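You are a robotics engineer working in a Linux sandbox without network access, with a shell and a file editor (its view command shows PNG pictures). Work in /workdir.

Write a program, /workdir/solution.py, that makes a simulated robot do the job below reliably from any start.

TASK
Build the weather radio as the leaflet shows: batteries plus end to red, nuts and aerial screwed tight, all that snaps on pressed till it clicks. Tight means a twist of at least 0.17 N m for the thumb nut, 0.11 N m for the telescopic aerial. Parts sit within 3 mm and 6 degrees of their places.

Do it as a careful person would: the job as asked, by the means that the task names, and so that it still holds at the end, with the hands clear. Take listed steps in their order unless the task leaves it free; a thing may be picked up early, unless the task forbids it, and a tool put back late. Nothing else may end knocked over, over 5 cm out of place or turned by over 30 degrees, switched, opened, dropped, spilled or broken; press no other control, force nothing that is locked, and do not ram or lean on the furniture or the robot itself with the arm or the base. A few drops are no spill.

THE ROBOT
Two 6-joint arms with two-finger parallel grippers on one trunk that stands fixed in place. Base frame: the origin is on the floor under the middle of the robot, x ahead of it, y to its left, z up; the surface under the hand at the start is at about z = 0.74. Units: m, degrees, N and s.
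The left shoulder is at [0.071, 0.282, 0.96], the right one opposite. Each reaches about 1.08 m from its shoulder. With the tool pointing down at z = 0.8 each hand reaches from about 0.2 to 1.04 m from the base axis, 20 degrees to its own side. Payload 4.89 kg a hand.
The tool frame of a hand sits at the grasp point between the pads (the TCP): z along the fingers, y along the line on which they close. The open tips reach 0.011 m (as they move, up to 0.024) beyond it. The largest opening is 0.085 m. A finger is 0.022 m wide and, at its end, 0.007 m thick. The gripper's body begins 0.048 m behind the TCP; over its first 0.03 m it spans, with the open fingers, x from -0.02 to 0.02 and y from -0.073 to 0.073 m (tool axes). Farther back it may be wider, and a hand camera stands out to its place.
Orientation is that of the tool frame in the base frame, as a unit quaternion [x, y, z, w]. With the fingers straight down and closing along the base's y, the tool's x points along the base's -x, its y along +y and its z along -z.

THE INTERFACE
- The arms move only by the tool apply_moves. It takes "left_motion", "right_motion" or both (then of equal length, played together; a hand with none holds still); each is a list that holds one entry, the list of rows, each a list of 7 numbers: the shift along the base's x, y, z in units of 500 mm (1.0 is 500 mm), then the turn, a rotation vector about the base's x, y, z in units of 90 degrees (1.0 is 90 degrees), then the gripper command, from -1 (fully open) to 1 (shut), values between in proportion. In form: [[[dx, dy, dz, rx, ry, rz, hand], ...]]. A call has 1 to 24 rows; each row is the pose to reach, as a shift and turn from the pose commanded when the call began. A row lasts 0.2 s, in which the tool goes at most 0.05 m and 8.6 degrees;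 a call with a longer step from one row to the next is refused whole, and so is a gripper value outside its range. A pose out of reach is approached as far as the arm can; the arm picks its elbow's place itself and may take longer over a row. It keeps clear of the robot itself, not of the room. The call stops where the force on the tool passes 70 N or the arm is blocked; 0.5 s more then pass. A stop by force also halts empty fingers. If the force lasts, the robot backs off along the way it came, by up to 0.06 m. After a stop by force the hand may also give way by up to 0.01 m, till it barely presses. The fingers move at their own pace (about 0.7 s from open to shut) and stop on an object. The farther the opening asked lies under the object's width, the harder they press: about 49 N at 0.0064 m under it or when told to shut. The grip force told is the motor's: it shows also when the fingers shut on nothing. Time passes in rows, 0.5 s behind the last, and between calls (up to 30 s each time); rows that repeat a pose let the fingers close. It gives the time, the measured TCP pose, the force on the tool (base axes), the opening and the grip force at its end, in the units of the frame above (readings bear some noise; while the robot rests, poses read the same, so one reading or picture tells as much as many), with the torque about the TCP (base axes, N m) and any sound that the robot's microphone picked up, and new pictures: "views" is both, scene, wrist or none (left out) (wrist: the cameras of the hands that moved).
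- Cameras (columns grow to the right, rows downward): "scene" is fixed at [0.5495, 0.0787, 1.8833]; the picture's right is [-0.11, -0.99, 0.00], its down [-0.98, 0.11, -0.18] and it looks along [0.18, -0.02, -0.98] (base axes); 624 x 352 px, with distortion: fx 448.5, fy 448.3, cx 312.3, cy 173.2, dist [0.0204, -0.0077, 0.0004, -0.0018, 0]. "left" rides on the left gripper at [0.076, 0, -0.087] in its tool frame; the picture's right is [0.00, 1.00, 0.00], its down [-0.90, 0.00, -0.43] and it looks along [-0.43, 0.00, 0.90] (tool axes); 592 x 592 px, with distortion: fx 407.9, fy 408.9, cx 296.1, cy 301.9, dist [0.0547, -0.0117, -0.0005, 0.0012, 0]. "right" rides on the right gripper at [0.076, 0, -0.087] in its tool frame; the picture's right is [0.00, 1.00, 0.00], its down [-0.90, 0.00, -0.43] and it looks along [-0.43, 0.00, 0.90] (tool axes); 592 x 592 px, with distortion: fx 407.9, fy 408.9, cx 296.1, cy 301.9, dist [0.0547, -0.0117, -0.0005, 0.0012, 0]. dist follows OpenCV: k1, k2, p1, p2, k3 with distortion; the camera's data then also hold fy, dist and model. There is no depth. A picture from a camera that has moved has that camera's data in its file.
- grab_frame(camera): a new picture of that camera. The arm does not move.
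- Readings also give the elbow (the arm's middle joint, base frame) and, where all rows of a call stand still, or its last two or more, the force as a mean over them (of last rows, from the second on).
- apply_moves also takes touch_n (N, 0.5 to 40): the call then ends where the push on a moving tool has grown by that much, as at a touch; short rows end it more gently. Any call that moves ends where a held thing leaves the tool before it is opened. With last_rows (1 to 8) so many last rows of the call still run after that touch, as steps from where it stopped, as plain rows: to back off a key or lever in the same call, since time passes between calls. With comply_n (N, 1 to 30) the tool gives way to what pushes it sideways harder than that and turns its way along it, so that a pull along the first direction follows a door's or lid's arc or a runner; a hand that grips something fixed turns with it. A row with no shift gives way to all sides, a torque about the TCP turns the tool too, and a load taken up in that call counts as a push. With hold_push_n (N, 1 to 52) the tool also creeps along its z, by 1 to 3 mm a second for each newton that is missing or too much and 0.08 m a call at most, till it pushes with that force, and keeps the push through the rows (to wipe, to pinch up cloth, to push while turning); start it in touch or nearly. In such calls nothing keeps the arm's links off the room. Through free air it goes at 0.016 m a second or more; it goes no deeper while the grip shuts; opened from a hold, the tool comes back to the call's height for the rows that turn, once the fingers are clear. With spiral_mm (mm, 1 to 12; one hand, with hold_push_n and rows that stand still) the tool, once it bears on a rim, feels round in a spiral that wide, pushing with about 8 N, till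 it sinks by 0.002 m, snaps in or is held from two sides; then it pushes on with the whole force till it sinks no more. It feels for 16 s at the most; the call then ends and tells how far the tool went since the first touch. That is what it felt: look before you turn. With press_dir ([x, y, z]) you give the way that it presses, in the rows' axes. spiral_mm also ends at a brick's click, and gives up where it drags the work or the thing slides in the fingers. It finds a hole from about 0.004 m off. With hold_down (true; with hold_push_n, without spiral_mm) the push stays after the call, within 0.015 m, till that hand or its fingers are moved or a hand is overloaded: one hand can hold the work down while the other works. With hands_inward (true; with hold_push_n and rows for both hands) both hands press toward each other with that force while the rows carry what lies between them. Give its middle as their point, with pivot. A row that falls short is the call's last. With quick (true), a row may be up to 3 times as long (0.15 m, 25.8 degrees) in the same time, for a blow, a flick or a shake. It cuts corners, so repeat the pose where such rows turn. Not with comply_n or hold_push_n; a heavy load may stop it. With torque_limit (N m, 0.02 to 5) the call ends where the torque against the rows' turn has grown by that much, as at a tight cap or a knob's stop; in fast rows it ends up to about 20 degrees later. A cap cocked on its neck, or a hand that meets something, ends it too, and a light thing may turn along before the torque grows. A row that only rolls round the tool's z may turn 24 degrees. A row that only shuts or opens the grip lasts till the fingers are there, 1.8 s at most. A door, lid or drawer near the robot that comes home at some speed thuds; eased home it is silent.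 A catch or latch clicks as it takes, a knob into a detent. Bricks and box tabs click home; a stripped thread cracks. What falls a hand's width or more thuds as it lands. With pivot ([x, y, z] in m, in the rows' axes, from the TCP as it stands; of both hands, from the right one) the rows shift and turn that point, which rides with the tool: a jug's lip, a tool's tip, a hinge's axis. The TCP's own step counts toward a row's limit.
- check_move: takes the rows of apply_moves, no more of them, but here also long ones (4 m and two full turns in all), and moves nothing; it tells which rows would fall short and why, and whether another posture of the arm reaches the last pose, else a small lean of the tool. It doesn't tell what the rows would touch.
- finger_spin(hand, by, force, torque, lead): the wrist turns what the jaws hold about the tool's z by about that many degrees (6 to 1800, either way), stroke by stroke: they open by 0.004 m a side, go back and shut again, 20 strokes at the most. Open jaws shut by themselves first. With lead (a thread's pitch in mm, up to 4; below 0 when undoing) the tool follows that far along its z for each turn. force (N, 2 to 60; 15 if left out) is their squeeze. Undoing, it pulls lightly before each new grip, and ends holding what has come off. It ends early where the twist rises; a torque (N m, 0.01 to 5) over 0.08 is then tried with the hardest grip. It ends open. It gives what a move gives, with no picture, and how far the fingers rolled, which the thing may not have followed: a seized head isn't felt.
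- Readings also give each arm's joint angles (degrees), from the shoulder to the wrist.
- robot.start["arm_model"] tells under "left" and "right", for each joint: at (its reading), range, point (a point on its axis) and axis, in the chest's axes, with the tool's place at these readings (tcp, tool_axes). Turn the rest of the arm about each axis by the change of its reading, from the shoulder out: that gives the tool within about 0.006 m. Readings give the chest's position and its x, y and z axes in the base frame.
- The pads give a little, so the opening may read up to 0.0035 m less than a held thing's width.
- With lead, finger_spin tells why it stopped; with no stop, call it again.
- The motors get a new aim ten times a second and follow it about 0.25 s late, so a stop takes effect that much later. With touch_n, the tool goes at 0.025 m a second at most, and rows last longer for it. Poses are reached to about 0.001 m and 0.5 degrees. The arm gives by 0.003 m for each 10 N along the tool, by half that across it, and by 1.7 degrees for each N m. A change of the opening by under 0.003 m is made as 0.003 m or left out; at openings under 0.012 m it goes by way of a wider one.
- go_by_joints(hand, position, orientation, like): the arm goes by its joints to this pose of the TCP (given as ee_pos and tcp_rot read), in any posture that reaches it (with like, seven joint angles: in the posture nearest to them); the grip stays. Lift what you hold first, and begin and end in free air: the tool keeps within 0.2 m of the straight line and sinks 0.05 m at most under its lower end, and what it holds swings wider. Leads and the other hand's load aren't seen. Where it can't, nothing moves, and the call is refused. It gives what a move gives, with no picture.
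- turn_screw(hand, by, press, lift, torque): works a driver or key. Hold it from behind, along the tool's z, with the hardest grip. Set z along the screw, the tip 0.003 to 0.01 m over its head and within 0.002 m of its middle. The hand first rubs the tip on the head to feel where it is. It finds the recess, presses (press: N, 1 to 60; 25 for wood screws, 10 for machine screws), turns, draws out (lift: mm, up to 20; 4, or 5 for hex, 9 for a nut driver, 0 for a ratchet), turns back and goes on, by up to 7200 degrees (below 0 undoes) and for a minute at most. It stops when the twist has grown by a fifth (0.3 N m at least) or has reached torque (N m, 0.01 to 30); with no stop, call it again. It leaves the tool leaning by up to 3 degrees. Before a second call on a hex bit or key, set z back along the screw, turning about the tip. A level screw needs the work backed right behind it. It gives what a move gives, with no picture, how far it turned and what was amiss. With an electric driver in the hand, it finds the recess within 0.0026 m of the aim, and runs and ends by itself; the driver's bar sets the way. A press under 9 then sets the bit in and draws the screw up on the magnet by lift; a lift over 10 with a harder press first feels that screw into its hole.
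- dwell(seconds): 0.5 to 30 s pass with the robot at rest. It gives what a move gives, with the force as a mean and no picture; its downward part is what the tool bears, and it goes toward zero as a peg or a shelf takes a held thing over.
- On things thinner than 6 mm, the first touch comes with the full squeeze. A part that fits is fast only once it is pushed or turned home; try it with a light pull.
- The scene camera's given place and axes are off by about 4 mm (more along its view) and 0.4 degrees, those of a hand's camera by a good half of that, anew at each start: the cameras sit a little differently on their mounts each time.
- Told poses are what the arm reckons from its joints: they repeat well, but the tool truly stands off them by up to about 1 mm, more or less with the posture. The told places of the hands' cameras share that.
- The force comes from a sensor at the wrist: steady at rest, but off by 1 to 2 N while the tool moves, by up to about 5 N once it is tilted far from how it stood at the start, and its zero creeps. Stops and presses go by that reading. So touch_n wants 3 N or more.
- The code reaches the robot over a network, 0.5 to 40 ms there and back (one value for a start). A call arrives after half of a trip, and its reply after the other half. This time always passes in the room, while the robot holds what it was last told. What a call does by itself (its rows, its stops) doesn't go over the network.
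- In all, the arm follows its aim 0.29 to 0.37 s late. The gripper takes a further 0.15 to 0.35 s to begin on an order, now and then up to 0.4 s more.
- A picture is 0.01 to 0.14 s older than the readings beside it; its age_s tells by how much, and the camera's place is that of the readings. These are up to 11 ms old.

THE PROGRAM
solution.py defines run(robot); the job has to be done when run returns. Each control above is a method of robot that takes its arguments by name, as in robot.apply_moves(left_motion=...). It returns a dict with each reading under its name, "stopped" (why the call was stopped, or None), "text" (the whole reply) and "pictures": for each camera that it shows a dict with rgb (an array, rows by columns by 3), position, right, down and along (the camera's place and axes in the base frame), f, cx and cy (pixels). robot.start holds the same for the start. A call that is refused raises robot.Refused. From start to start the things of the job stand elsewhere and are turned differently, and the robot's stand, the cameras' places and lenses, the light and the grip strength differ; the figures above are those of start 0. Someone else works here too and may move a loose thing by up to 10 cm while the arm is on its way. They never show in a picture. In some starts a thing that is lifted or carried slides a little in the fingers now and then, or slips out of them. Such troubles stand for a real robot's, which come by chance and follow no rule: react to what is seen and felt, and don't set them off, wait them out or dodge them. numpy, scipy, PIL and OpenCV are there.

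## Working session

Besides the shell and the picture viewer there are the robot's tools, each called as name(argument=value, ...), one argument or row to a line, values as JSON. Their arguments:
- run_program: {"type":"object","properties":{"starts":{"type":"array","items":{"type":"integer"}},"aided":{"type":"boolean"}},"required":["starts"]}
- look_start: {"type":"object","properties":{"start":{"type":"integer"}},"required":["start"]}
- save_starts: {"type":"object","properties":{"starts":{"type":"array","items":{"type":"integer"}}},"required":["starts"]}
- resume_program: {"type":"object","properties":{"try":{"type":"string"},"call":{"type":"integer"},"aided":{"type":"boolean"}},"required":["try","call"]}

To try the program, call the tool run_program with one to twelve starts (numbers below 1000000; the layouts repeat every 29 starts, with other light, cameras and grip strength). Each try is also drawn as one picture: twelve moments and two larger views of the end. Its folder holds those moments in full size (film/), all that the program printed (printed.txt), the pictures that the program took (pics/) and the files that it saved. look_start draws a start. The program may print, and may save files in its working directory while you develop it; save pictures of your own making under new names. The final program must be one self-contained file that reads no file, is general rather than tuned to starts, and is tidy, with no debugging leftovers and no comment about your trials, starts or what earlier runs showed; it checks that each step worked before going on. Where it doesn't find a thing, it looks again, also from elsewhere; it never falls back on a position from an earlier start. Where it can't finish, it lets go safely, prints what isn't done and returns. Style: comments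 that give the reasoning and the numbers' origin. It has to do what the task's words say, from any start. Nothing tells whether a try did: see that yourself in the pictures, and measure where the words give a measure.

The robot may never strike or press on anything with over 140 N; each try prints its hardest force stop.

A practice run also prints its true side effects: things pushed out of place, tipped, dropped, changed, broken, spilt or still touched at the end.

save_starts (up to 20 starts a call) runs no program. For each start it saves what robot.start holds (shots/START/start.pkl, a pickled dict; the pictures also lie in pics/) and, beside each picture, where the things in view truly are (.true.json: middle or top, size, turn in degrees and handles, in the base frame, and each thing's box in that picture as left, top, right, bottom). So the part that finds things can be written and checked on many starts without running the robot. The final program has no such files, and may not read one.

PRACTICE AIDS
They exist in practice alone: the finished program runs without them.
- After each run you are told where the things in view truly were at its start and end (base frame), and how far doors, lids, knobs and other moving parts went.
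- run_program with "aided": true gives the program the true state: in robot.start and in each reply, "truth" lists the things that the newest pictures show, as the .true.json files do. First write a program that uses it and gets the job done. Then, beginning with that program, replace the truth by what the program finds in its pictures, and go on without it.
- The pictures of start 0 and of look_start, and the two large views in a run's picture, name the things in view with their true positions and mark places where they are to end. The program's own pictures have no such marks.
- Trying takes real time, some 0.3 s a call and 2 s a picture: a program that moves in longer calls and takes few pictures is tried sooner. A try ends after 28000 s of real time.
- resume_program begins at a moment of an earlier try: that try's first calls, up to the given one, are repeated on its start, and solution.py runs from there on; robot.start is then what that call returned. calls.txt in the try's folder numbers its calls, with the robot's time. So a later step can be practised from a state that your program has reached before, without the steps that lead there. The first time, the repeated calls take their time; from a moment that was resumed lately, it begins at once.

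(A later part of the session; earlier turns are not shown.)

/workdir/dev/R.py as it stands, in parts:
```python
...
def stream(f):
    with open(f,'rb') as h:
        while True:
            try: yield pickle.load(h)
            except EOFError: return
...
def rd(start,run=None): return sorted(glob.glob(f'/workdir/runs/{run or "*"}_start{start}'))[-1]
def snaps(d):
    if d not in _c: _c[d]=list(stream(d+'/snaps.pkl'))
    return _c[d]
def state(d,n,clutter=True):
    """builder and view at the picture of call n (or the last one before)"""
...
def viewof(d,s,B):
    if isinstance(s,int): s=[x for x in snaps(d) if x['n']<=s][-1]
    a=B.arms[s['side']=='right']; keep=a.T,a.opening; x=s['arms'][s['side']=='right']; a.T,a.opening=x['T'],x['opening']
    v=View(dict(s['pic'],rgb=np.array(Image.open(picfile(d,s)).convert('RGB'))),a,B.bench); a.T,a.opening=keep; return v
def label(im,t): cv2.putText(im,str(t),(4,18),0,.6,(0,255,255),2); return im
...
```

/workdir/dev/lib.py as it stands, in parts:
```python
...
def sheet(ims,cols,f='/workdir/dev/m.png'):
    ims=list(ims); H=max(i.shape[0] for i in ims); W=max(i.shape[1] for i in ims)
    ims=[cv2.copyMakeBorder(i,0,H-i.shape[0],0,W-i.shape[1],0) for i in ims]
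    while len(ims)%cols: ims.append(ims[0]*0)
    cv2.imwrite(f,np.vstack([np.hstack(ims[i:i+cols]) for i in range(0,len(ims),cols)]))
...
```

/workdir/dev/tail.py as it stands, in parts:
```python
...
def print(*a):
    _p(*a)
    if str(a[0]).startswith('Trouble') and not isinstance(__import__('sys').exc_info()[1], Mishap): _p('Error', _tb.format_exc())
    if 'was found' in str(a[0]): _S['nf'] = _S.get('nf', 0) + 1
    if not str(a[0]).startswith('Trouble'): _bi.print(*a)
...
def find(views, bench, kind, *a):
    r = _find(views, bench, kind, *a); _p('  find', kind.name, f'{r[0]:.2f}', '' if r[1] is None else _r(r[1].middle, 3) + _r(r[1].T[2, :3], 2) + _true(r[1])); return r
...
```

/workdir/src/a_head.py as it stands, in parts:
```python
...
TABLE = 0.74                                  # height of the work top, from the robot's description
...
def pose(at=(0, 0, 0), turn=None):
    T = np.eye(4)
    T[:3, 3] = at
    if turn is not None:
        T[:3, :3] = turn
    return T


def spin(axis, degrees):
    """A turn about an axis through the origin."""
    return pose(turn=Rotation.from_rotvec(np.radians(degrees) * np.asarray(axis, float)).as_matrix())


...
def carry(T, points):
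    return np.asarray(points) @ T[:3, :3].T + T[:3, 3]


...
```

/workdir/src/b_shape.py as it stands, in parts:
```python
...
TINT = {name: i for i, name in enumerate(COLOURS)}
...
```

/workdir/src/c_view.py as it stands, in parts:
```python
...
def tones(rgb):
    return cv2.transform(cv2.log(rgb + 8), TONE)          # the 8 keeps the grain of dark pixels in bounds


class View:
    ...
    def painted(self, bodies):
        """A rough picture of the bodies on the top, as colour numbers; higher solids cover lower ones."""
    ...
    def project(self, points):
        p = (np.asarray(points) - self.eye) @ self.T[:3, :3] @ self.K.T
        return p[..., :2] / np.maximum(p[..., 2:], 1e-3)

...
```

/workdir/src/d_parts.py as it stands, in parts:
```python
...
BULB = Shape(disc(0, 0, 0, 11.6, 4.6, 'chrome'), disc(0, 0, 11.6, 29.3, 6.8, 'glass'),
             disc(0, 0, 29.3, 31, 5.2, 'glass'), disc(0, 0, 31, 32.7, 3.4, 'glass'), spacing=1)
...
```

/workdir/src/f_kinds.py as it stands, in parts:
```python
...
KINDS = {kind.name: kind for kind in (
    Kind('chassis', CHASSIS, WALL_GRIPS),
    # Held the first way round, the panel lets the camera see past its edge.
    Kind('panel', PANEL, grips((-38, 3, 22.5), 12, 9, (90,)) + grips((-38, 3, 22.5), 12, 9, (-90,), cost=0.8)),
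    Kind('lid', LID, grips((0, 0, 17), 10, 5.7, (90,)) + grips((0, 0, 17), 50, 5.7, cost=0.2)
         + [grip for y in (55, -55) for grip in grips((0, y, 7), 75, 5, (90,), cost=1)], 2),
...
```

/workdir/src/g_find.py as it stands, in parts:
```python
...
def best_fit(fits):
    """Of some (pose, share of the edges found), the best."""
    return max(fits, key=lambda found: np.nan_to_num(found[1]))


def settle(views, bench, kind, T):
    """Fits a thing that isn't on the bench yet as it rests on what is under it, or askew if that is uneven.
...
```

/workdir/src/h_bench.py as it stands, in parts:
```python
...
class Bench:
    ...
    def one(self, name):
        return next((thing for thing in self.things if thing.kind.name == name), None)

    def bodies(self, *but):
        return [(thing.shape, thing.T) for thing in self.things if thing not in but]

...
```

```bash
cd /workdir; cat src/f_kinds.py; cat dev/R.py; cat dev/v1.py
```

```text
# ---------------------------------------------------------------------------------------------
# Kinds of things, and the ways to hold them
# ---------------------------------------------------------------------------------------------

UPRIGHT, LYING, FLIPPED = np.eye(4), spin(Y, 90), spin(X, 180)
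ON_EDGE = {side: spin(Y, 10) @ spin(X, 90 * side) for side in (1, -1)}        # the crank, on its hub and handle
ON_RIM = spin(Y, 62)                          # the loudspeaker, on the edges of its magnet and its rim
ROUND, BOTH_WAYS, ACROSS = 24, (0, 180), (90, -90)
LEANS = (0, 15, -15, 30, -30, 45, -42)        # above 0 the camera is on top; underneath it soon meets the top

# The tool's pose in the thing's frame, how much worse the grip is than the best one for that thing, and by how much
# the opening may read less than the width; the pads give by up to 3.5 mm.
Grip = collections.namedtuple('Grip', 'tool width cost play', defaults=[0, 0.005])


def grips(at, width, below, headings=(0,), leans=LEANS, rest=UPRIGHT, cost=0):
    """Grips on a resting thing that close across each heading, on a point and a width in mm. The pads reach
    below that point by so much. They are 22 mm wide, so the more they lean, the more it is their corner that holds."""
    found = []
    for heading, lean in itertools.product(headings, leans):
        a = np.radians(lean)
        tip = mm(11 * np.sign(lean) * (np.cos(a) - 1 + abs(lean) / 45), 0, 11 * abs(np.sin(a)) - below)
        tool = pose(carry(rest, np.multiply(at, MM))) @ spin(Z, heading) @ tip @ tool_turn(0, lean, 180)
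        found.append(Grip(inverse(rest) @ backed(tool, tip_reach(width * MM)), width * MM, cost))
    return found


def tipping(z, width, leans=(52, -38)):
    """Grips that serve a part both on end and on its side, with the middle of the fingertips on its axis at a height
    (mm). The hand leans by 52 degrees with its camera on top, and so by 38 with the camera underneath."""
    return [Grip(backed(mm(0, 0, z) @ tool_turn(0, lean, 180), tip_reach(width * MM)), width * MM) for lean in leans]


class Kind:
    """fold: how many turns about its own z leave it alike. rests: how it can lie on the top, the usual way first.
    twins: poses in its own frame in which it looks much the same, without being so."""

    def __init__(self, name, shape, grips=(), fold=1, rests=(UPRIGHT,), twins=(), reversible=False, count=1,
                 hollow=False):
        self.name, self.shape, self.grips = name, shape, grips
        self.twins, self.count, self.hollow = twins, count, hollow
        self.symmetries = np.array([spin(Z, 360 * k / fold) @ flip for k in range(fold)
                                    for flip in (UPRIGHT, FLIPPED)[:1 + reversible]])
        self.rests = [pose(-carry(R, shape.middle) * (1, 1, 0) - carry(R, shape.corners)[..., 2].min() * Z) @ R
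                      for R in rests]

    def headings(self, rest, step):
        """The turns about the vertical in which a rest looks different."""
        fold = ((rest @ self.symmetries @ inverse(rest))[:, 2, 2] > 0.999).sum()
        return np.arange(0, 360 / fold - 1e-6, max(step, 15 * (fold > 4)))


def squat(name, shape, z, width, below, count=1):
    """A short round part with a blind hole underneath. It stands upright at first, but can fall any way up.
    A leaning finger's corner reaches 8.7 mm lower than the middle of its tip."""
    height = shape.high[2] / MM
    ways = grips((0, 0, z), width, below) + tipping(10, width) + tipping(height - 10, width, (142, -128))
    for across, headings, rest in ((width, BOTH_WAYS, LYING), (height, ACROSS, LYING), (width, (0,), FLIPPED)):
        ways += grips((0, 0, height / 2), across, 5, headings, (0, 15, 30, -30), rest, 0.3)
    return Kind(name, shape, ways, ROUND, [UPRIGHT, LYING, FLIPPED], count=count, hollow=True)


def lump(thing):
    """A small thing as a kind that is taken from any side where it is narrow, or end to end; by its middle, or with
    the pads reaching only 3 mm past the middle of an end; and leaning as far as the top allows.
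    It may turn as the jaws shut, so such grips serve to get it out of a corner, but not to fit it."""
    shape, rest, ways = thing.shape, pose(turn=thing.T[:3, :3]), []
    along = np.degrees(np.arctan2(*rest[1::-1, 2 * int(abs(rest[2, 2]) < 0.7)]))
    outlines = {turn: carry(spin(Z, -along - turn) @ rest, shape.wire - shape.middle).T / MM
                for turn in range(0, 360, 10)}
    widest = 1.5 * min(np.ptp(y) for _, y, _ in outlines.values())
    for (turn, (x, y, z)), end in itertools.product(outlines.items(), (0, 1, -1)):
        if np.ptp(y) < (min(70, widest) if turn % 90 else 70):
            aside = end * (8 + max(0, (end * x).max() - np.ptp(y) / 2))
            y = y[np.abs(x - aside) <= max(11, np.abs(x - aside).min())]      # what comes between the pads
            at = carry(inverse(rest) @ spin(Z, along + turn), np.array([aside, (y.min() + y.max()) / 2, 0]))
            ways += grips(shape.middle / MM + at, np.ptp(y), min(4, -z.min() - 2), (along + turn,),
                          LEANS + (52, -48), rest, abs(end))
    return Kind(thing.kind.name, shape, [grip._replace(play=0.45 * grip.width) for grip in ways], rests=[rest])


WALL_GRIPS = [grip for s in (-1, 1) for at, headings in (
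    *[((x, s * 78.5, 36), BOTH_WAYS) for x in (-50, -10, 30)], *[((s * 138.5, y, 36), ACROSS) for y in (-22, 22)])
    for grip in grips(at, 3, 10, headings, (0, 15))]
HANDLE_GRIPS = grips((-38, 22, 64.5), 12, 9, ACROSS)         # on the chassis, once the panel is on

# Large and striking things come first: what they explain can't be taken for a smaller thing.
KINDS = {kind.name: kind for kind in (
    Kind('chassis', CHASSIS, WALL_GRIPS),
    # Held the first way round, the panel lets the camera see past its edge.
    Kind('panel', PANEL, grips((-38, 3, 22.5), 12, 9, (90,)) + grips((-38, 3, 22.5), 12, 9, (-90,), cost=0.8)),
    Kind('lid', LID, grips((0, 0, 17), 10, 5.7, (90,)) + grips((0, 0, 17), 50, 5.7, cost=0.2)
         + [grip for y in (55, -55) for grip in grips((0, y, 7), 75, 5, (90,), cost=1)], 2),
    Kind('stand', STAND),
    Kind('tray', TRAY, fold=2),
    Kind('tuner board', BOARD, grips((-4, 0, 13), 18, 6.5, BOTH_WAYS + ACROSS)
         + grips((46, 0, 13), 28, 6.5, BOTH_WAYS)),
    Kind('loudspeaker', SPEAKER, grips((0, 0, 27), 53.6, 9.3), ROUND, [UPRIGHT, ON_RIM]),
    Kind('dynamo', DYNAMO, grips((0, 0, 16), 40, 6.5) + tipping(10, 40)
         + grips((0, 0, 12), 40, 3, BOTH_WAYS, (0, 15), LYING), 4, [UPRIGHT, LYING]),
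    Kind('ferrite rod', ROD, grips((0, 0, 0), 15.5, 5, rest=LYING)
         + grips((0, 0, 0), 66, 5, (90,), rest=LYING, cost=0.4), ROUND, [LYING], reversible=True),
    Kind('battery', BATTERY, grips((0, 0, 0), 25, 6.2, BOTH_WAYS, rest=LYING)
         + grips((0, 0, 0), 50, 9, ACROSS, rest=LYING, cost=0.4), ROUND, [LYING, UPRIGHT, FLIPPED], [FLIPPED], count=3),
    squat('tuning knob', TUNING_KNOB, 9, 33.6, 6),
    squat('cap', CAP, 17, 29.5, 6),
    Kind('crank', CRANK, grips((0, 0, 9.5), 22, 6, BOTH_WAYS, (0, 15, -15)) + [
        grip for side, rest in ON_EDGE.items()
        for grip in grips((11.2, 1.9 * side, 17), 43.5, 9, ACROSS, rest=rest)
        + grips((0, 0, 8.2), 16.5, 7, BOTH_WAYS, rest=rest)], rests=[*ON_EDGE.values(), UPRIGHT]),
    squat('thumb nut', NUT, 8.5, 24.8, 5.2, count=2),
    squat('small knob', SMALL_KNOB, 9, 22, 6, count=2),
    Kind('aerial', AERIAL, grips((0, 0, 95), 8, 11, leans=(0, 15, 30)) + tipping(15, 17.6)
         + grips((0, 0, 20), 17.6, 5, BOTH_WAYS, (0, 15), LYING)
         + [grip for z in (50, 75) for grip in grips((0, 0, z), 8, 3.5, BOTH_WAYS, (0, 15), LYING, z / 100)],
         ROUND, [UPRIGHT, LYING]),
    # Taken near its tip and leaning towards its base, the lying bulb can be turned upright in the same grip.
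    Kind('bulb', BULB, grips((0, 0, 29.5), 13.6, 6, leans=(-23, -45), rest=LYING)
         + grips((0, 0, 20), 13.6, 5, BOTH_WAYS, rest=LYING)
         + grips((0, 0, 16.7), 33.5, 5.5, ACROSS, rest=LYING, cost=0.6)
         + grips((0, 0, 27), 13.6, 5, leans=(0, 15, 30), cost=0.3), ROUND, [LYING, UPRIGHT], [mm(0, 0, 41) @ FLIPPED]))}


class Thing:
    def __init__(self, kind, T):
        self.kind, self.shape, self.T = kind, kind.shape, T
        self.seat = None                      # its pose in the chassis, once it is there
        self.proud = 0.0                      # how far it has still to be pressed or screwed down
        self.faint = False                    # it was found with so little merit that it may be something else
        self.lost = False                     # it isn't where it was last seen
        self.fallen = False                   # it has fallen once, so it may lie anywhere and any way up
        self.stuck = False                    # it lies on its seat, but has to be lifted and put on anew
        self.stubborn = False                 # it has once been pressed in vain
        self.balked = False                   # it could not be put down at the last spot

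    @property
    def middle(self):
        return carry(self.T, self.shape.middle)


class Step:
    """A part's way into the chassis.

    seat: its pose there in the end.
    above: how far over the seat it is let go (mm), as a thread or a catch holds it up.
    slack: if it stops higher still by more than this (mm), it bears on a rim.
    lips: by how much more springy clips may hold it up (mm).
    push: the force to seat it with while it is in the grip (N).
    top: for a part that snaps on, the height on it to press on (mm).
    twist: for a part that is screwed, how tight the task wants it (N m).
    steepest: how far the hand may lean (degrees).
    """

    def __init__(self, name, seat, above=0.0, slack=1.5, lips=0.0, push=6, top=None, twist=None, steepest=20):
        self.kind, self.seat, self.above, self.slack, self.push = KINDS[name], seat, above * MM, slack * MM, push
        self.lips, self.top, self.twist, self.steepest = lips * MM, top, twist, steepest

    def holds(self, T):
        """Whether a part at this pose in the chassis is in the seat; a round one's own turn is known to 7.5 degrees."""
        shift = carry(T, self.kind.shape.middle) - carry(self.seat, self.kind.shape.middle)
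        turn = min(np.linalg.norm(turn_between(self.seat @ alike, T)) for alike in self.kind.symmetries)
        highest = self.above + self.slack + self.lips + 0.0015
        return np.linalg.norm(shift[:2]) < 0.003 and -0.004 < shift[2] < highest and turn < 9


# The leaflet's order. The batteries' own z is their plus end; it goes to the red contacts at the chassis' +x.
STEPS = [
    Step('dynamo', mm(*DYNAMO_AT, 6)),
    Step('loudspeaker', mm(-90, 25, 6)),
    Step('tuner board', mm(-48, -46, 18)),
    Step('ferrite rod', mm(-34.3, 34, 26.5) @ spin(Z, 90) @ LYING),
    *[Step('battery', mm(102.7, y, 26.7) @ LYING, slack=4, lips=5, push=22, top=12.8) for y in CELL_ROWS],
    Step('panel', mm(0, 0, 42), slack=2),
    Step('lid', mm(101.9, 0, 37), 1, push=20, top=24, steepest=35),
    *[Step('thumb nut', mm(*at, 46), 5.8, twist=0.17) for at in NUT_STUDS],
    Step('tuning knob', mm(*SHAFTS[2], 48), 1, top=17),
    *[Step('small knob', mm(*at, 48), 1, top=17) for at in SHAFTS[:2]],
    Step('crank', mm(*DYNAMO_AT, 48), 1, top=17),
    Step('bulb', mm(*LAMP, 30), 9, push=0, top=33.5, steepest=70),
    Step('cap', mm(*LAMP, 45), 1, top=26),
    Step('aerial', mm(*AERIAL_STUD, 46), 3.3, twist=0.11, steepest=55)]
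# offline access to a run's snapshots
from lib import *
from PIL import Image
def stream(f):
    with open(f,'rb') as h:
        while True:
            try: yield pickle.load(h)
            except EOFError: return
class FR: pass
_c={}
def rd(start,run=None): return sorted(glob.glob(f'/workdir/runs/{run or "*"}_start{start}'))[-1]
def snaps(d):
    if d not in _c: _c[d]=list(stream(d+'/snaps.pkl'))
    return _c[d]
def state(d,n,clutter=True):
    """builder and view at the picture of call n (or the last one before)"""
    S=snaps(d); i=max(k for k,s in enumerate(S) if s['n']<=n); s=S[i]
    r=FR(); r.start=next(stream(d+'/log.pkl'))[2] if os.path.exists(d+'/log.pkl') else load(f"/workdir/shots/{int(d.split('start')[-1])%29}/start.pkl"); B=Builder(r); b=B.bench
    b.low,b.high=s['low'],s['high']
    if b.low is None: s2=next(x for x in S if x['low'] is not None); b.low,b.high=s2['low'],s2['high']
    c=[x['clutter'] for x in S[:i+1] if 'clutter' in x][-1]
    b.foreign,b.on_top=c[1],c[2]; b.safe=b.on_top
    if clutter: b.clutter=ndimage.distance_transform_edt(np.unpackbits(c[0])[:b.clutter.size].reshape(b.clutter.shape)==0)*b.grid.cell; b.carved=True
    for name,T,seat,lost,fallen in s['things']:
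        t=Thing(KINDS[name],T); t.seat,t.lost,t.fallen=seat,lost,fallen; b.things.append(t)
        if seat is not None and name!='chassis': t.seat=min((st.seat for st in STEPS),key=lambda x:np.abs(x-seat).sum())
    if s['solids'] is not None and len(s['solids'])!=len(CHASSIS.solids):
        B.chassis.shape=CHASSIS.joined(PANEL,STEPS[7].seat[:3,3])
        if not b.one('lid'): B.chassis.shape=B.chassis.shape.joined(LID,STEPS[8].seat[:3,3])
    for a,x in zip(B.arms,s['arms']):
        a.__dict__.update(x); a.load=None if x['load'] is None else b.things[x['load']]
        if a.top_colour is None: a.top_colour=next(y['arms'][a.side=='right']['top_colour'] for y in S if y['arms'][a.side=='right']['top_colour'] is not None)
    B.truth=s['truth']
    return B,(viewof(d,s,B) if glob.glob(d+'/pics/*.png') else None)
def picfile(d,s):
    S=snaps(d); fs=sorted((f for f in glob.glob(d+'/pics/*.png') if not os.path.basename(f).startswith('000')),key=lambda f:int(os.path.basename(f).split('_')[0]))
    fs=fs[-len(S):]; f=fs[[x['n'] for x in S].index(s['n'])]; assert s['side'] in f; return f
def viewof(d,s,B):
    if isinstance(s,int): s=[x for x in snaps(d) if x['n']<=s][-1]
    a=B.arms[s['side']=='right']; keep=a.T,a.opening; x=s['arms'][s['side']=='right']; a.T,a.opening=x['T'],x['opening']
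    v=View(dict(s['pic'],rgb=np.array(Image.open(picfile(d,s)).convert('RGB'))),a,B.bench); a.T,a.opening=keep; return v
def label(im,t): cv2.putText(im,str(t),(4,18),0,.6,(0,255,255),2); return im
if __name__=='__main__':
    # python R.py start:n[:name,...] ... -> sheet of pictures with the outlines of the named things
    ims=[]
    for spec in sys.argv[1:]:
        st,n,*names=spec.split(':'); d=rd(st); B,v=state(d,int(n),False)
        items=[(t.shape,t.T,B.bench.bodies(t)) for t in B.bench.things if names and any(t.kind.name.startswith(x) for x in names[0].split(','))]
        ims.append(label(draw(v,items,1 if len(sys.argv)>3 else 1.6),spec))
    sheet(ims,min(3,len(ims)))
from R import *
d=rd(5010,'046'); B,_=state(d,8); b=B.bench; views=[viewof(d,n,B) for n in (6,8)]; kind=KINDS['bulb']
ims=[]
for v in views:
    ex=v.explained(b.bodies()); c=np.int32(v.project(np.array([.819,.178,.793]))/2)
    crop=lambda im:cv2.resize(np.uint8(np.clip(im,0,255))[c[1]-70:c[1]+70,c[0]-70:c[0]+70],None,fx=3,fy=3,interpolation=cv2.INTER_NEAREST)
    g=lambda x:np.dstack([x*255]*3)
    ims+=[crop(v.rgb[::2,::2,::-1]),crop(g(ex)),crop(g(v.likeness(TINT['glass'])*(1-.8*ex))),crop(g(v.likeness(TINT['chrome'])*(1-.8*ex)))]
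sheet(ims,4)
at=np.array([.8,.16,.84]); ex=[v.explained(b.bodies()) for v in views]
for rest in kind.rests:
  for m,T in guesses(views,ex,kind,rest,at-.16,at+.16,TABLE+.046,b.allowed(*b.things)):
    T2,s=settle(views,b,kind,T); print(round(m,2),round(s,2),np.round(carry(T,kind.shape.middle),3),np.round(carry(T2,kind.shape.middle),3),round(b.support(kind.shape,T),3))
T,s=best_fit(settle(views,b,kind,pose((.819,.178,.79))@spin(Z,h)@kind.rests[0]) for h in range(0,360,30)); print('true',s,carry(T,kind.shape.middle),[len(Outline(v,kind.shape,T,b.bodies()).points) for v in views])
```

```bash
cd /workdir/dev; cat lib.py | head -60; cat tail.py; cat mk.py; grep -n "BULB\b" ../src/d_parts.py; grep -n -A6 "^PANEL" ../src/d_parts.py; nproc
```

```text
import glob,pickle,os,time,sys
for _f in sorted(glob.glob('/workdir/src/[a-z]_*.py')): exec(compile(open(_f).read(),_f,'exec'))
def load(f): return pickle.load(open(f,'rb'))
def rundir(l): return glob.glob(f'/workdir/runs/01[678]_start{l+29}')[0]
class FakeArm:
    def __init__(s,side): s.side=side; s.mount_error=np.eye(4); s.top_colour=None
def mkview(f,arm,b=None):
    p=load(f); arm.T,arm.opening=p['T'],p['opening']; return View(p,arm,b)
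def survey_views(l):
    arms=[FakeArm('left'),FakeArm('right')]; V=[];Cv=[]; b=Bench()
    for a in arms:
        vs=[mkview(f'{rundir(l)}/{a.side}_s{k}.pkl',a,b) for k in range(4)]; a.top_colour=np.median([v.patches[0][1] for v in vs],0); V+=vs
        Cv+=[mkview(f'{rundir(l)}/{a.side}_c{k}.pkl',a,b) for k in range(3)]
    b.measure(V)
    return arms,V,Cv
def draw(v,items,sc=2,crop=None,gamma=0.8):
    im=cv2.resize((255*(np.clip(v.rgb,0,255)/255)**gamma).astype(np.uint8)[:,:,::-1],None,fx=sc,fy=sc,interpolation=cv2.INTER_CUBIC)
    allp=[]
    for it in items:
        shape,T=it[:2]; o=Outline(v,shape,T,it[2] if len(it)>2 else (),3000); px=v.project(carry(T,o.points)); off,w=o.match(T,3); allp.append(px)
        for p,a,b in zip(px,off,w):
            cv2.circle(im,tuple(np.round((p+0.5)*sc-0.5).astype(int)),1 if sc>1.5 else 0,(0,255,0) if b>0 and abs(a)<1.5 else (255,0,255),-1)
    if crop:
        c=np.vstack(allp); c=((c.min(0)+c.max(0))/2*sc).astype(int) if len(c) else np.array([300,300])*sc
        c=np.int32(c); im=cv2.copyMakeBorder(im,crop,crop,crop,crop,0)[c[1]:c[1]+2*crop,c[0]:c[0]+2*crop]
    return np.ascontiguousarray(im)
def sheet(ims,cols,f='/workdir/dev/m.png'):
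    ims=list(ims); H=max(i.shape[0] for i in ims); W=max(i.shape[1] for i in ims)
    ims=[cv2.copyMakeBorder(i,0,H-i.shape[0],0,W-i.shape[1],0) for i in ims]
    while len(ims)%cols: ims.append(ims[0]*0)
    cv2.imwrite(f,np.vstack([np.hstack(ims[i:i+cols]) for i in range(0,len(ims),cols)]))
def yaw(T): return np.degrees(np.arctan2(T[1,0],T[0,0]))
TRUE={'chassis':'radio chassis','panel':'radio panel','lid':'battery lid','battery':'radio battery','aerial':'telescopic aerial','crank':'winding crank','bulb':'alert lamp','cap':'lamp dome','stand':'parts rest','tray':'battery rest'}

def angle(a, b): return np.degrees(np.arccos(np.clip(unit(a) @ unit(b), -1, 1)))


# ============================ development logging (not part of the final file) ============================
import pickle as _pk, time as _tm, traceback as _tb
_S = dict(n=0, t=0.0, truth=None, f=None)
_TRUE = {'chassis': 'radio chassis', 'panel': 'radio panel', 'lid': 'battery lid', 'battery': 'radio battery', 'aerial': 'telescopic aerial',
         'crank': 'winding crank', 'bulb': 'alert lamp', 'cap': 'lamp dome', 'stand': 'parts rest', 'tray': 'battery rest'}
import builtins as _bi
def angle(a, b): return np.degrees(np.arccos(np.clip(unit(a) @ unit(b), -1, 1)))
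def _p(*a):
    with open('dev.txt', 'a') as f: _bi.print(f"[{_S['n']}]", *a, file=f)
def print(*a):
    _p(*a)
    if str(a[0]).startswith('Trouble') and not isinstance(__import__('sys').exc_info()[1], Mishap): _p('Error', _tb.format_exc())
    if 'was found' in str(a[0]): _S['nf'] = _S.get('nf', 0) + 1
    if not str(a[0]).startswith('Trouble'): _bi.print(*a)
def _r(v, k=1): return str(np.round(np.asarray(v, float), k).tolist()).replace(',', '')
def _rel(A, B, about=np.zeros(3), axes=np.eye(3)):
    return f"{_r((carry(B, about) - carry(A, about)) @ axes * 1000)}{_r(turn_between(A, B) @ axes)}"
def _true(t):
    c = [x for x in _S['truth'] or () if x['name'] == _TRUE.get(t.kind.name, t.kind.name)]
    if not c: return ''
    x = min(c, key=lambda x: np.linalg.norm(np.array(x['centre']) - t.middle))
    return f" TRUE-me {_r((np.array(x['centre']) - t.middle) * 1000, 0)} yaw {x['yaw']} tilt {x['tilt']} z {x['foot_top_z']}"
class _Rec:
    def __init__(s, robot):
        s.r, s.start, s.Refused = robot, robot.start, robot.Refused
        s.dump('start', {}, robot.start)
    def dump(s, name, kw, r):
        if _S['f'] is None: return
        d = dict(r); d['pictures'] = {c: {k: v for k, v in p.items() if k != 'rgb'} for c, p in (r.get('pictures') or {}).items()}
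        _pk.dump((name, kw, d), _S['f']); _S['f'].flush()
    def __getattr__(s, name):
        def call(**kw):
            r = getattr(s.r, name)(**kw); _S['n'] += 1; _S['t'] = r.get('time_s', _S['t'])
            if r.get('pictures') and r.get('truth') is not None: _S['truth'] = r['truth']
            s.dump(name, kw, r)
            side = kw.get('hand') or ('left' if 'left_motion' in kw else 'right')
            odd = [l[:230].replace('the left tool went since the first touch', 'went').replace('the right tool went since the first touch', 'went').replace('the twist at the wrist', 'twist') for l in r['text'].split('\n') if l and 'joints allow' not in l and not l.startswith(('time_s', 'left_', 'right_', 'chest', 'strokes', 'picture', 'stops so far'))]
            odd = ['touch' if 'as much as was asked' in l else l for l in odd]
            opts = {k[:6]: round(v, 2) for k, v in kw.items() if not k.endswith('motion') and k not in ('views', 'press_dir', 'hand', 'force', 'lead')}
            if odd or 'hold_push_n' in kw or 'torque_limit' in kw:
                _p('   ', side[0], name[:6], opts, 'at', _r(np.array(r[side + '_ee_pos']) * 1000), 'F', _r(r[side + '_force']), 'tz', r[side + '_wrist_torque'][2], 'w', r[side + '_grip_width'], '|', '; '.join(odd))
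            return r
        return call
def _wrap(cls, name, before=None, after=None):
    f = getattr(cls, name)
    def g(s, *a, **k):
        m = before(s, *a, **k) if before else None
        r = f(s, *a, **k)
        if after: after(s, m, r, *a, **k)
        return r
    setattr(cls, name, g)
def _h(h): return f"{h.arm.side[0]} lean {angle(h.tool[:3, 2], -Z):.0f} w {h.grip.width * 1000:.0f} open {h.opening * 1000:.0f} cost {h.cost:.1f} at {_r(h.tool[:3, 3], 3)}"
_find, _fit = find, fit
def find(views, bench, kind, *a):
    r = _find(views, bench, kind, *a); _p('  find', kind.name, f'{r[0]:.2f}', '' if r[1] is None else _r(r[1].middle, 3) + _r(r[1].T[2, :3], 2) + _true(r[1])); return r
_wrap(Looker, 'refit', lambda s, t, *a: t.T, lambda s, T0, r, t, v, *a: _p('  refit', t.kind.name, len(v), f'share {r:.2f}', _rel(T0, t.T, t.shape.middle), _true(t) if t.kind.name != 'chassis' else ''))
_wrap(Looker, 'sight_load', None, lambda s, m, r, arm, v, H, *a: _p('  sight', f'share {r[1]:.2f}', _rel(H, r[0], arm.load.shape.middle), _true(arm.load)))
_wrap(Looker, 'follow_load', None, lambda s, m, r, arm, v: arm.in_hand is not arm.first_sight[0] and _p('  SLID', _rel(arm.first_sight[0], arm.in_hand, arm.load.shape.middle), _true(arm.load)))
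class _Quit(BaseException): pass
def _search(s, k, *a):
    _p('SEARCH', k.name)
    if _S.get('nf', 0) >= 2: raise _Quit('gave up searching')
_wrap(Looker, 'search', _search)
_wrap(Builder, 'take', lambda s, t, h: _p(' take', t.kind.name, _h(h)), lambda s, m, r, t, h: _p(f'  gripped {h.arm.opening * 1000:.1f} F', _r(h.arm.force)))
_wrap(Builder, 'put_down', lambda s, h: _p(' put_down', _h(h)))
_wrap(Builder, 'insert', lambda s, t, st, h: _p(' insert', t.kind.name, _h(h)))
_wrap(Builder, 'lower', None, lambda s, m, r, arm, tool, st, fr: _p('  lowered', s.clicked or r < st.slack + 0.002 * (st.push > 0), _rel(tool, arm.T, axes=s.chassis.T[:3, :3]), 'F', _r(arm.force), s.sounds))
_wrap(Builder, 'approach', lambda s, t, h: _p(' approach', t.kind.name, _h(h)))
_wrap(Builder, 'touch_top', None, lambda s, m, r, t, *a: _p(f'  top high {r[2] * 1000:.1f} z {r[0].T[2, 3] * 1000:.1f}'))
_wrap(Arm, 'ease', None, lambda s, m, r, rest: _p(f'  eased z {s.T[2, 3] * 1000:.1f} F', _r(s.force - rest)))
def _insp(s, T0, r, t, st, arm):
    T, sh = _fit([_S['view']], t.shape, t.T, ASKEW / 2, neighbours(s.bench.bodies(t), t.shape, t.T))
    _p('  inspect', t.kind.name, f'share {sh:.2f}', _rel(t.T, T, t.shape.middle, s.chassis.T[:3, :3]), _true(t))
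_wrap(Builder, 'inspect', lambda s, t, st, arm: t.T, _insp)
_wrap(Builder, 'free', lambda s, t: _p('FREE', t.kind.name))
_wrap(Looker, 'examine', None, lambda s, m, r, t, v: _p('  examined', t.kind.name, f'{r:.2f}', _r(t.middle, 3), 'up', _r(t.T[2, :3], 2), _true(t)))
def _snap(s, m, view, arm):
    _S['view'] = view; b = s.bench
    d = dict(n=_S['n'], side=arm.side, pic={k: v for k, v in arm.pictures[arm.side].items() if k != 'rgb'}, truth=_S['truth'], low=b.low, high=b.high, solids=s.chassis and s.chassis.shape.solids,
             things=[(t.kind.name, t.T, t.seat, t.lost, t.fallen) for t in b.things],
             arms=[dict({k: getattr(a, k) for k in ('T', 'opening', 'asked', 'mount_error', 'top_colour', 'in_hand', 'first_sight')}, hold=a.hold and a.hold._replace(arm=None, grip=tuple(a.hold.grip))[:], load=b.things.index(a.load) if a.load in b.things else None) for a in s.arms])
    if _S.get('cl') is not b.clutter: _S['cl'] = b.clutter; d['clutter'] = (np.packbits(b.clutter == 0), b.foreign, b.on_top)
    with open('snaps.pkl', 'ab') as f: _pk.dump(d, f)
_wrap(Looker, 'look', None, _snap)
_wrap(Looker, 'relocate_radio', lambda s: _p('RELOCATE'))
def _step(s, st):
    _S['b'] = s; _p('STEP', STEPS.index(st), st.kind.name, f"cpu {_tm.process_time():.0f} t {_S['t']:.0f}")
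_wrap(Builder, 'work', _step)
_wrap(Builder, 'recover', lambda s: _p('RECOVER'))
import random as _rd
_rng = _rd.Random(1)
def _drop(s, arm, why):
    t = arm.load; arm.load = None; t.lost = t.fallen = True; _p('  SABOTAGE', why, t.kind.name)
    return t
def _sab_pick(s, m, r, t, hold):
    arm = hold.arm
    if getattr(t, 'mode', None) is None:
        t.mode = _rng.choice(globals().get('MODES', ['tilt', 'tilt', 'move', 'hover', 'flip'])) if _rng.random() < globals().get('SAB', 0) and t.kind.name in globals().get('ONLY', KINDS) else ''
        if t.mode == 'flip' and not t.kind.hollow: t.mode = 'tilt'
    mode = t.mode
    if mode in ('tilt', 'move'):
        t.mode = ''
        if mode == 'tilt' and t.shape.radius < 0.07:
            for a in _rng.sample([50, 40, -35, -25], 4):
                G = raised(arm.T, 0.012) @ spin(Y, a)
                if arm.reaches(G) and angle(G[:3, 2], -Z) < 55 and s.bench.room(arm.spheres(G, 0.06), t).min() > 0.005: arm.move(G); break
            _drop(s, arm, mode); arm.set_fingers(arm.opening + 0.012); arm.follow([arm.T] * 3)
        else:
            d = unit((s.chassis.middle - t.middle) * (1, 1, 0)) * 0.012 + 0.008 * Z
            _drop(s, arm, mode); arm.asked = arm.opening + 0.012; arm.follow([pose(d * k) @ arm.T for k in range(1, 5)])
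        raise Mishap(f'the {t.kind.name} was dropped on purpose')
_wrap(Builder, 'pick', None, _sab_pick)
def _sab_lower(s, arm, tool, st, fr):
    t = arm.load
    if getattr(t, 'mode', '') == 'hover':
        t.mode = ''; G = pose((_rng.uniform(-.03, .03), _rng.uniform(-.03, .03), 0.005)) @ arm.T
        if s.bench.room(arm.spheres(G, arm.opening + .012), t).min() > 0.004: arm.move(G)
        _drop(s, arm, 'hover'); arm.set_fingers(arm.opening + 0.012); arm.follow([arm.T] * 3)
        raise Mishap(f'the {t.kind.name} was dropped on purpose')
_wrap(Builder, 'lower', _sab_lower)
def _sab_insert(s, t, st, hold):
    if getattr(t, 'mode', '') == 'flip':
        t.mode = ''; _p('  SABOTAGE flip', t.kind.name); s.put_aside(hold.arm)
        for _ in range(4):
            sp = s.bench.spots(t, t.middle); legs = plan(s.bench, s.arms, t, [T for T in sp if T[2, 2] < -0.9], sp)
            if t.T[2, 2] < -0.9 or not legs: break
            s.carry_over(t, legs)
        t.lost = t.fallen = True
        raise Mishap(f'the {t.kind.name} was flipped on purpose')
_wrap(Builder, 'insert', _sab_insert)
_wrap(Builder, 'drag', lambda s, t, h, sh: (_p(' DRAG', t.kind.name, _h(h), _r(sh * 1000), 'from', _r(t.middle, 3), _true(t))))
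_al = Builder.align
def _align(s, t):
    global turn_between
    tb = turn_between
    def tb2(A, B):
        r = tb(A, B)
        if A is t.T: _p(' ALIGN off', _r(r), _true(t), 'chassis', round(np.degrees(np.arctan2(s.chassis.T[1, 0], s.chassis.T[0, 0])), 1))
        return r
    turn_between = tb2
    try: _al(s, t)
    finally: turn_between = tb
Builder.align = _align
_pl = Builder.place
def _place(s, st):
    if st.kind.name in globals().get('DRAG', ()) and not _S.get(('dr', st.kind.name)):
        _S['dr', st.kind.name] = 1
        for _ in range(2):
            t = s.loose(st.kind)[-1]; way = plan_drag(s.bench, s.arms, t)
            if way: s.drag(t, *way)
    return _pl(s, st)
Builder.place = _place
_lo = Builder.lower
def _lower(s, arm, tool, st, fr):
    if st.kind.name == 'crank' and 'CRANK_OFF' in globals():
        tool = twisted(tool, np.radians([0, 0, 0, 0, 0, _rng.choice(CRANK_OFF)]), (s.chassis.T @ st.seat)[:3, 3])
    return _lo(s, arm, tool, st, fr)
Builder.lower = _lower
def _corner(s, t, st, hold):
    # drops a part into a corner of the radio on purpose, from as low as the fingers allow
    if CORNERS.get(t.kind.name):
        x, y, z, h = CORNERS[t.kind.name].pop(0); arm = hold.arm
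        for up in range(0, 60, 2):
            H = best_hold(s.bench, arm, t, s.chassis.T @ mm(x, y, z + up) @ spin(Z, h) @ t.kind.rests[0], arm.hold.grip)
            if H.cost < np.inf: break
        else: return
        s.travel(arm, raised(H.tool, LIFT)); arm.move(H.tool, 0.006, touch_n=6); _drop(s, arm, f'corner from {up}'); arm.let_go(H.opening)
        raise Mishap(f'the {t.kind.name} was dropped on purpose')
CORNERS = {}
_wrap(Builder, 'insert', _corner)
def _collect(s, st):
    # lays the bulb on the radio at random, and takes the views that a search would
    if 'COLLECT' not in globals(): return
    t = s.bench.one('bulb'); b = s.bench
    for k in range(COLLECT):
        legs = None
        while not legs or len(legs) > 1 + (k == 0):
            T = s.chassis.T @ mm(_rng.uniform(-125, 60 + 60 * (k == 2)), _rng.uniform(-68, 68), 46) @ spin(Z, _rng.uniform(0, 360)) @ t.kind.rests[0]
            if np.ptp(b.levels(carry(T, t.shape.wire), t)) < .002: legs = plan(b, s.arms, t, [T], b.spots(t, T[:3, 3]) if k == 0 else ())
        for i in range(len(legs)): s.carry_over(t, legs[i:])
        s.searches += 1; at = t.middle + (_rng.uniform(-.05, .05), _rng.uniform(-.05, .05), 0)
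        n0 = _S['n']; s.look_around(at); n1 = _S['n']; v = s.look_closely(t); share = s.refit(t, v)
        with open('cases.pkl', 'ab') as f: _pk.dump((n0, n1, _S['n'], at, t.T, share), f)
    raise _Quit('collected')
_wrap(Builder, 'place', _collect)
_run = run
def _skipping(robot):
    b = Builder(robot); bad = []
    if b.attempt(b.take_stock):
        for st in STEPS:
            if not b.attempt(b.work, st):
                bad.append(st.kind.name); b.attempt(b.recover); b.sounds.clear()
                b.bench.things = [t for t in b.bench.things if not t.lost]
                if STEPS.index(st) < 9: break
    b.attempt(b.leave); print('Not done:', bad)
def _restore(B):
    import base64, zlib
    if B.bench.things: return
    s = _pk.loads(zlib.decompress(base64.b64decode(RESUME))); b = B.bench; c = s['clutter']
    b.low, b.high, b.foreign, b.on_top, b.carved = s['low'], s['high'], c[1], c[2], True; b.safe = b.on_top
    b.clutter = ndimage.distance_transform_edt(np.unpackbits(c[0])[:b.clutter.size].reshape(b.clutter.shape) == 0) * b.grid.cell
    for name, T, seat, lost, fallen in s['things']:
        t = Thing(KINDS[name], T); t.seat, t.lost, t.fallen = seat, lost, fallen; b.things.append(t)
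        if seat is not None and name != 'chassis': t.seat = min((st.seat for st in STEPS), key=lambda x: np.abs(x - seat).sum())
    if len(s['solids']) != len(CHASSIS.solids):
        B.chassis.shape = Shape(*s['solids'], spacing=2); B.chassis.kind = Kind('chassis', B.chassis.shape, HANDLE_GRIPS)
    for a, x in zip(B.arms, s['arms']):
        a.mount_error, a.top_colour, a.asked = x['mount_error'], x['top_colour'], a.opening
        if x['load'] is not None and 'KEEP_LOAD' in globals():
            h = x['hold']; a.load, a.in_hand, a.first_sight, a.asked = b.things[x['load']], x['in_hand'], x['first_sight'], 0
            a.hold = Hold(h[0], a, Grip(*h[2]), h[3], h[4])
        elif x['load'] is not None: b.things[x['load']].lost = b.things[x['load']].fallen = True
    if 'LOST' in globals(): t = b.one(LOST[0]); t.T = pose(np.array(LOST[1:]) - t.middle) @ t.T; t.lost = t.fallen = B.radio_in_doubt = True
    work = B.work; B.work = lambda st: STEPS.index(st) >= s['step'] and work(st)
    B.recover()
def run(robot):
    if 'RESUME' in globals(): Builder.take_stock = _restore
    _S['f'] = open('log.pkl', 'wb')
    if 'STOP_AT' in globals(): del STEPS[STOP_AT:]
    _rng.seed(str(robot.start['left_ee_pos']) + str([p['f'] for p in (robot.start.get('pictures') or {}).values()]))
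    try: (_skipping if 'SAB' in globals() else _run)(_Rec(robot))
    except (Exception, _Quit): _p(_tb.format_exc()); print(_tb.format_exc()[-200:])
    _p('END', f'cpu {_tm.process_time():.0f}')
import sys,glob,pickle,base64,zlib
s=''.join(open(f).read() for f in sorted(glob.glob('/workdir/src/[a-z]_*.py')))
args=sys.argv[1:]
if args[:1]!=['final']:
    for i,a in enumerate(args):
        if a.startswith('RESUME='):     # RESUME=run:start:n:step
            import R
            run,st,n,step=a[7:].split(':'); S=[x for x in R.snaps(R.rd(st,run)) if x['n']<=int(n)]
            d=dict(S[-1],clutter=[x['clutter'] for x in S if 'clutter' in x][-1],step=int(step),truth=None); print('snap',d['n'])
            args[i]='RESUME='+repr(base64.b64encode(zlib.compress(pickle.dumps(d))))
    s+=open('/workdir/dev/tail.py').read()+'\n'.join(args)+'\n'
compile(s,'solution.py','exec'); open('/workdir/solution.py','w').write(s); print(len(s.splitlines()),'lines')
56:BULB = Shape(disc(0, 0, 0, 11.6, 4.6, 'chrome'), disc(0, 0, 11.6, 29.3, 6.8, 'glass'),
29:PANEL = Shape(
30-    box(-38.5, 0, 0, 4, 203, 160, 'cream'), box(-38, 22, 17.5, 28, 11.7, 76.5, 'black'),
31-    *[box(-38, y, 4, 17.5, 10.3, 9.5, 'black') for y in (-11.5, 55.5)],
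32-    disc(*LAMP, 4, 9.5, 11.5, 'black', 8.5), disc(*LAMP, 4, 4.1, 8.5, 'hole'),
33-    *[disc(*at, 4, 4.1, 3.4, 'hole') for at in NUT_STUDS], disc(*AERIAL_STUD, 4, 4.1, 4.3, 'hole'),
34-    *[disc(*at, 4, 4.1, 5.1, 'hole') for at in SHAFTS + [DYNAMO_AT]],
35-    disc(-90, 25, 4, 4.1, 26, 'hole'), spacing=2)
2
```

resume_program(
  try="041_start252",
  call=471,
)

```text
start 252: the program ran to its end; ended at 2052 s after 419 calls; force stops 0; side effects: none; picture: runs/049_start252/film.png
truly, at the start (base frame, m): radio chassis middle [0.81, 0.087, 0.769], turned -88.0 degrees; loudspeaker middle [0.932, -0.264, 0.756], turned -59.0 degrees; dynamo middle [0.712, -0.363, 0.766], turned -71.0 degrees; tuner board middle [0.738, 0.405, 0.76], turned 83.0 degrees; radio panel middle [0.885, 0.39, 0.754], turned -84.0 degrees; ferrite rod middle [0.759, -0.202, 0.748], turned -21.0 degrees; radio battery middle [0.952, 0.212, 0.753], turned 148.0 degrees; radio battery middle [0.737, -0.272, 0.753], turned 165.0 degrees; radio battery middle [0.849, -0.301, 0.753], turned -163.0 degrees; battery lid middle [0.968, -0.111, 0.752], turned 174.0 degrees; thumb nut middle [0.95, 0.008, 0.748], turned 42.0 degrees; thumb nut middle [0.631, 0.012, 0.748], turned -58.0 degrees; telescopic aerial middle [0.675, -0.201, 0.815], turned -78.0 degrees; small knob middle [0.717, 0.287, 0.749], turned -35.0 degrees; small knob middle [0.959, 0.122, 0.749], turned -99.0 degrees; tuning knob middle [0.631, 0.106, 0.749], turned 50.0 degrees
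truly, at the end (base frame, m): radio chassis middle [0.81, 0.086, 0.769], turned -88.0 degrees; radio panel middle [0.809, 0.125, 0.796], turned -88.0 degrees; battery lid middle [0.815, -0.015, 0.789], turned -88.0 degrees; thumb nut middle [0.794, 0.208, 0.794], turned -52.0 degrees; telescopic aerial middle [0.675, -0.201, 0.815], turned -78.0 degrees; small knob middle [0.761, 0.179, 0.796], turned -2.0 degrees; small knob middle [0.762, 0.136, 0.796], turned -141.0 degrees; tuning knob middle [0.764, 0.086, 0.796], turned -9.0 degrees; winding crank middle [0.847, 0.056, 0.802], turned -89.0 degrees; alert lamp middle [0.82, 0.162, 0.793], turned -38.0 degrees; lamp dome middle [0.663, 0.455, 0.753], turned 58.0 degrees; radio leaflet middle [1.138, 0.056, 0.873], turned -92.0 degrees; battery rest middle [0.84, -0.165, 0.744], turned -90.0 degrees; check valve middle [0.68, -0.575, 0.751], turned -90.0 degrees; parts rest middle [0.663, -0.144, 0.75], turned -78.0 degrees; pump knob middle [0.76, -0.48, 0.754], turned -90.0 degrees
on.py", line 2148, in g
    m = before(s, *a, **k) if before else None
        ~~~~~~^^^^^^^^^^^^
  File "solution.py", line 2285, in _collect
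    raise _Quit('collected')
<run_path>._Quit: collected
```

```bash
cd /workdir/dev; cat > BC.py <<'EOF'
from R import *
def cases(runs=(('048',250),('049',252))):
    for run,st in runs:
        d=rd(st,run)
        for n0,n1,n2,at,T,share in stream(d+'/cases.pkl'):
            B,_=state(d,n1); b=B.bench; b.things.remove(b.one('bulb'))
            S=snaps(d)
            yield f'{st}:{n1}',B,[viewof(d,s,B) for s in S if n0<s['n']<=n1],[viewof(d,s,B) for s in S if n1<s['n']<=n2],at,T,share
def real():
    d=rd(5010,'046'); B,_=state(d,8); b=B.bench
    if b.one('bulb'): b.things.remove(b.one('bulb'))
    views=[viewof(d,n,B) for n in (6,8)]; kind=KINDS['bulb']
    T,s=best_fit(settle(views,b,kind,pose((.819,.178,.79))@spin(Z,h)@kind.rests[0]) for h in range(0,360,30))
    yield '5010',B,views,[],np.array([.8,.16,.84]),T,s
EOF
cat > v2.py <<'EOF'
from BC import *
ims=[]
for name,B,views,close,at,T,share in itertools.chain(real(),list(cases())[::3]):
    b=B.bench; print(name,round(share,2),np.round(carry(T,BULB.middle),3))
    v=views[0]
    soft = tones(cv2.GaussianBlur(v.rgb, (0, 0), 1))
    slope = sum((cv2.Sobel(soft, cv2.CV_32F, *way) ** 2).sum(2) for way in ((0, 1), (1, 0))) ** 0.5 / 8
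    tint=v.painted(b.bodies()); known=(cv2.morphologyEx(tint,cv2.MORPH_GRADIENT,np.ones((9,9),np.uint8))>0)|~np.isin(tint,[TINT['top'],TINT['cream']])
    c=np.int32(v.project(carry(T,BULB.middle)))
    crop=lambda im:cv2.copyMakeBorder(np.uint8(np.clip(im,0,255)),130,130,130,130,0)[c[1]:c[1]+260,c[0]:c[0]+260]
    e=np.dstack([slope/0.04*255]*3); e[known]*=(0,0,.5)
    ims+=[label(crop(v.rgb[:,:,::-1]).copy(),name),crop(e)]
sheet(ims,6)
EOF
python v2.py
```

```text
5010 0.67 [0.82  0.178 0.793]
250:23 0.63 [0.748 0.03  0.793]
250:134 0.74 [0.848 0.064 0.793]
250:212 0.78 [0.818 0.104 0.793]
252:50 0.83 [0.787 0.152 0.793]
252:160 0.73 [0.816 0.082 0.793]
252:271 0.78 [0.863 0.09  0.793]
252:357 0.61 [0.824 0.195 0.793]
```

View /workdir/dev/m.png

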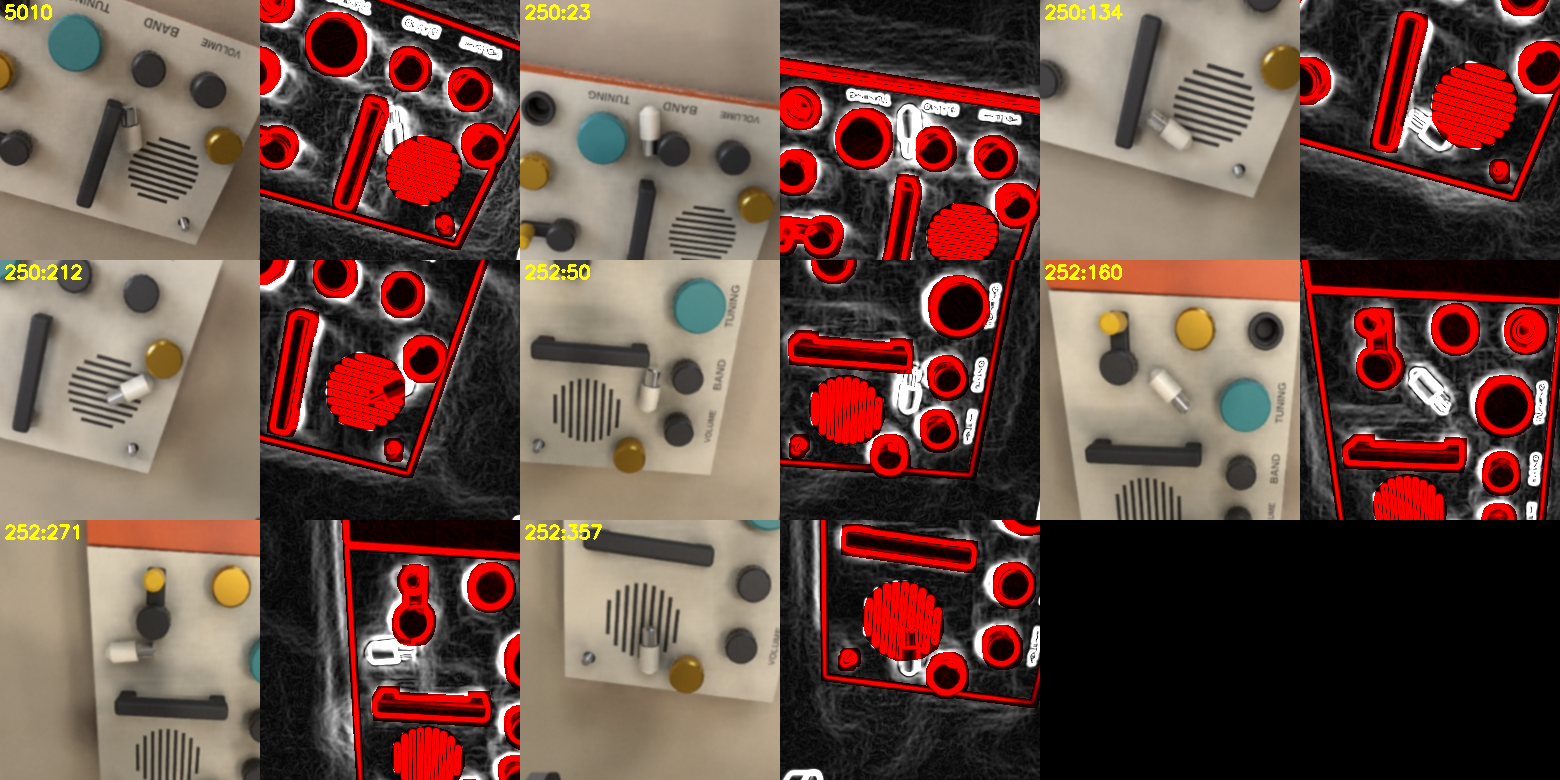

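```bash
cd /workdir/dev; cat > v3.py <<'EOF'
from BC import *
kind=KINDS['bulb']
for name,B,views,close,at,T,share in itertools.chain(real(),cases()):
    b=B.bench; true=carry(T,BULB.middle); out=[]
    for k in range(3):
        m,t=find(views,b,kind,at-.16,at+.16,kind.rests,TABLE+np.array((0,.023,.046)),True)
        if t is None: break
        out.append(f'{m:.2f}@{np.linalg.norm(t.middle-true)*1000:.0f}'); b.things.append(t)
    print(name,round(share,2),out)
EOF
time python v3.py
```

```text
5010 0.67 ['0.23@86', '0.20@101', '0.19@76']
250:23 0.63 ['0.35@2', '0.30@113', '0.31@105']
250:52 0.77 ['0.27@55', '0.24@68', '0.24@57']
250:104 0.78 ['0.38@1', '0.20@158', '0.27@152']
250:134 0.74 ['0.33@1', '0.11@57']
250:160 0.75 ['0.40@0', '0.21@68', '0.23@67']
250:186 0.73 []
250:212 0.78 ['0.43@56', '0.40@74', '0.45@64']
250:241 0.77 ['0.16@78', '0.15@30', '0.14@45']
252:23 0.78 ['0.14@45', '0.14@9', '0.20@35']
252:50 0.83 ['0.13@242', '0.10@239', '0.13@256']
252:79 0.84 ['0.66@0', '0.21@120', '0.18@121']
252:132 0.71 ['0.25@84', '0.22@79']
252:160 0.73 ['0.14@116', '0.13@106', '0.13@127']
252:191 0.85 ['0.67@0', '0.17@171', '0.24@187']
252:221 0.69 ['0.27@12', '0.30@54']
252:271 0.78 ['0.44@0', '0.18@178', '0.15@216']
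252:299 0.67 ['0.30@1', '0.20@16', '0.21@43']
252:328 0.85 ['0.67@0', '0.20@155', '0.24@150']
252:357 0.61 ['0.24@10', '0.22@18', '0.21@29']
252:385 0.6 []
252:413 0.72 ['0.38@73', '0.39@65']
real	1m30.938s
user	1m33.216s
sys	0m1.533s
```

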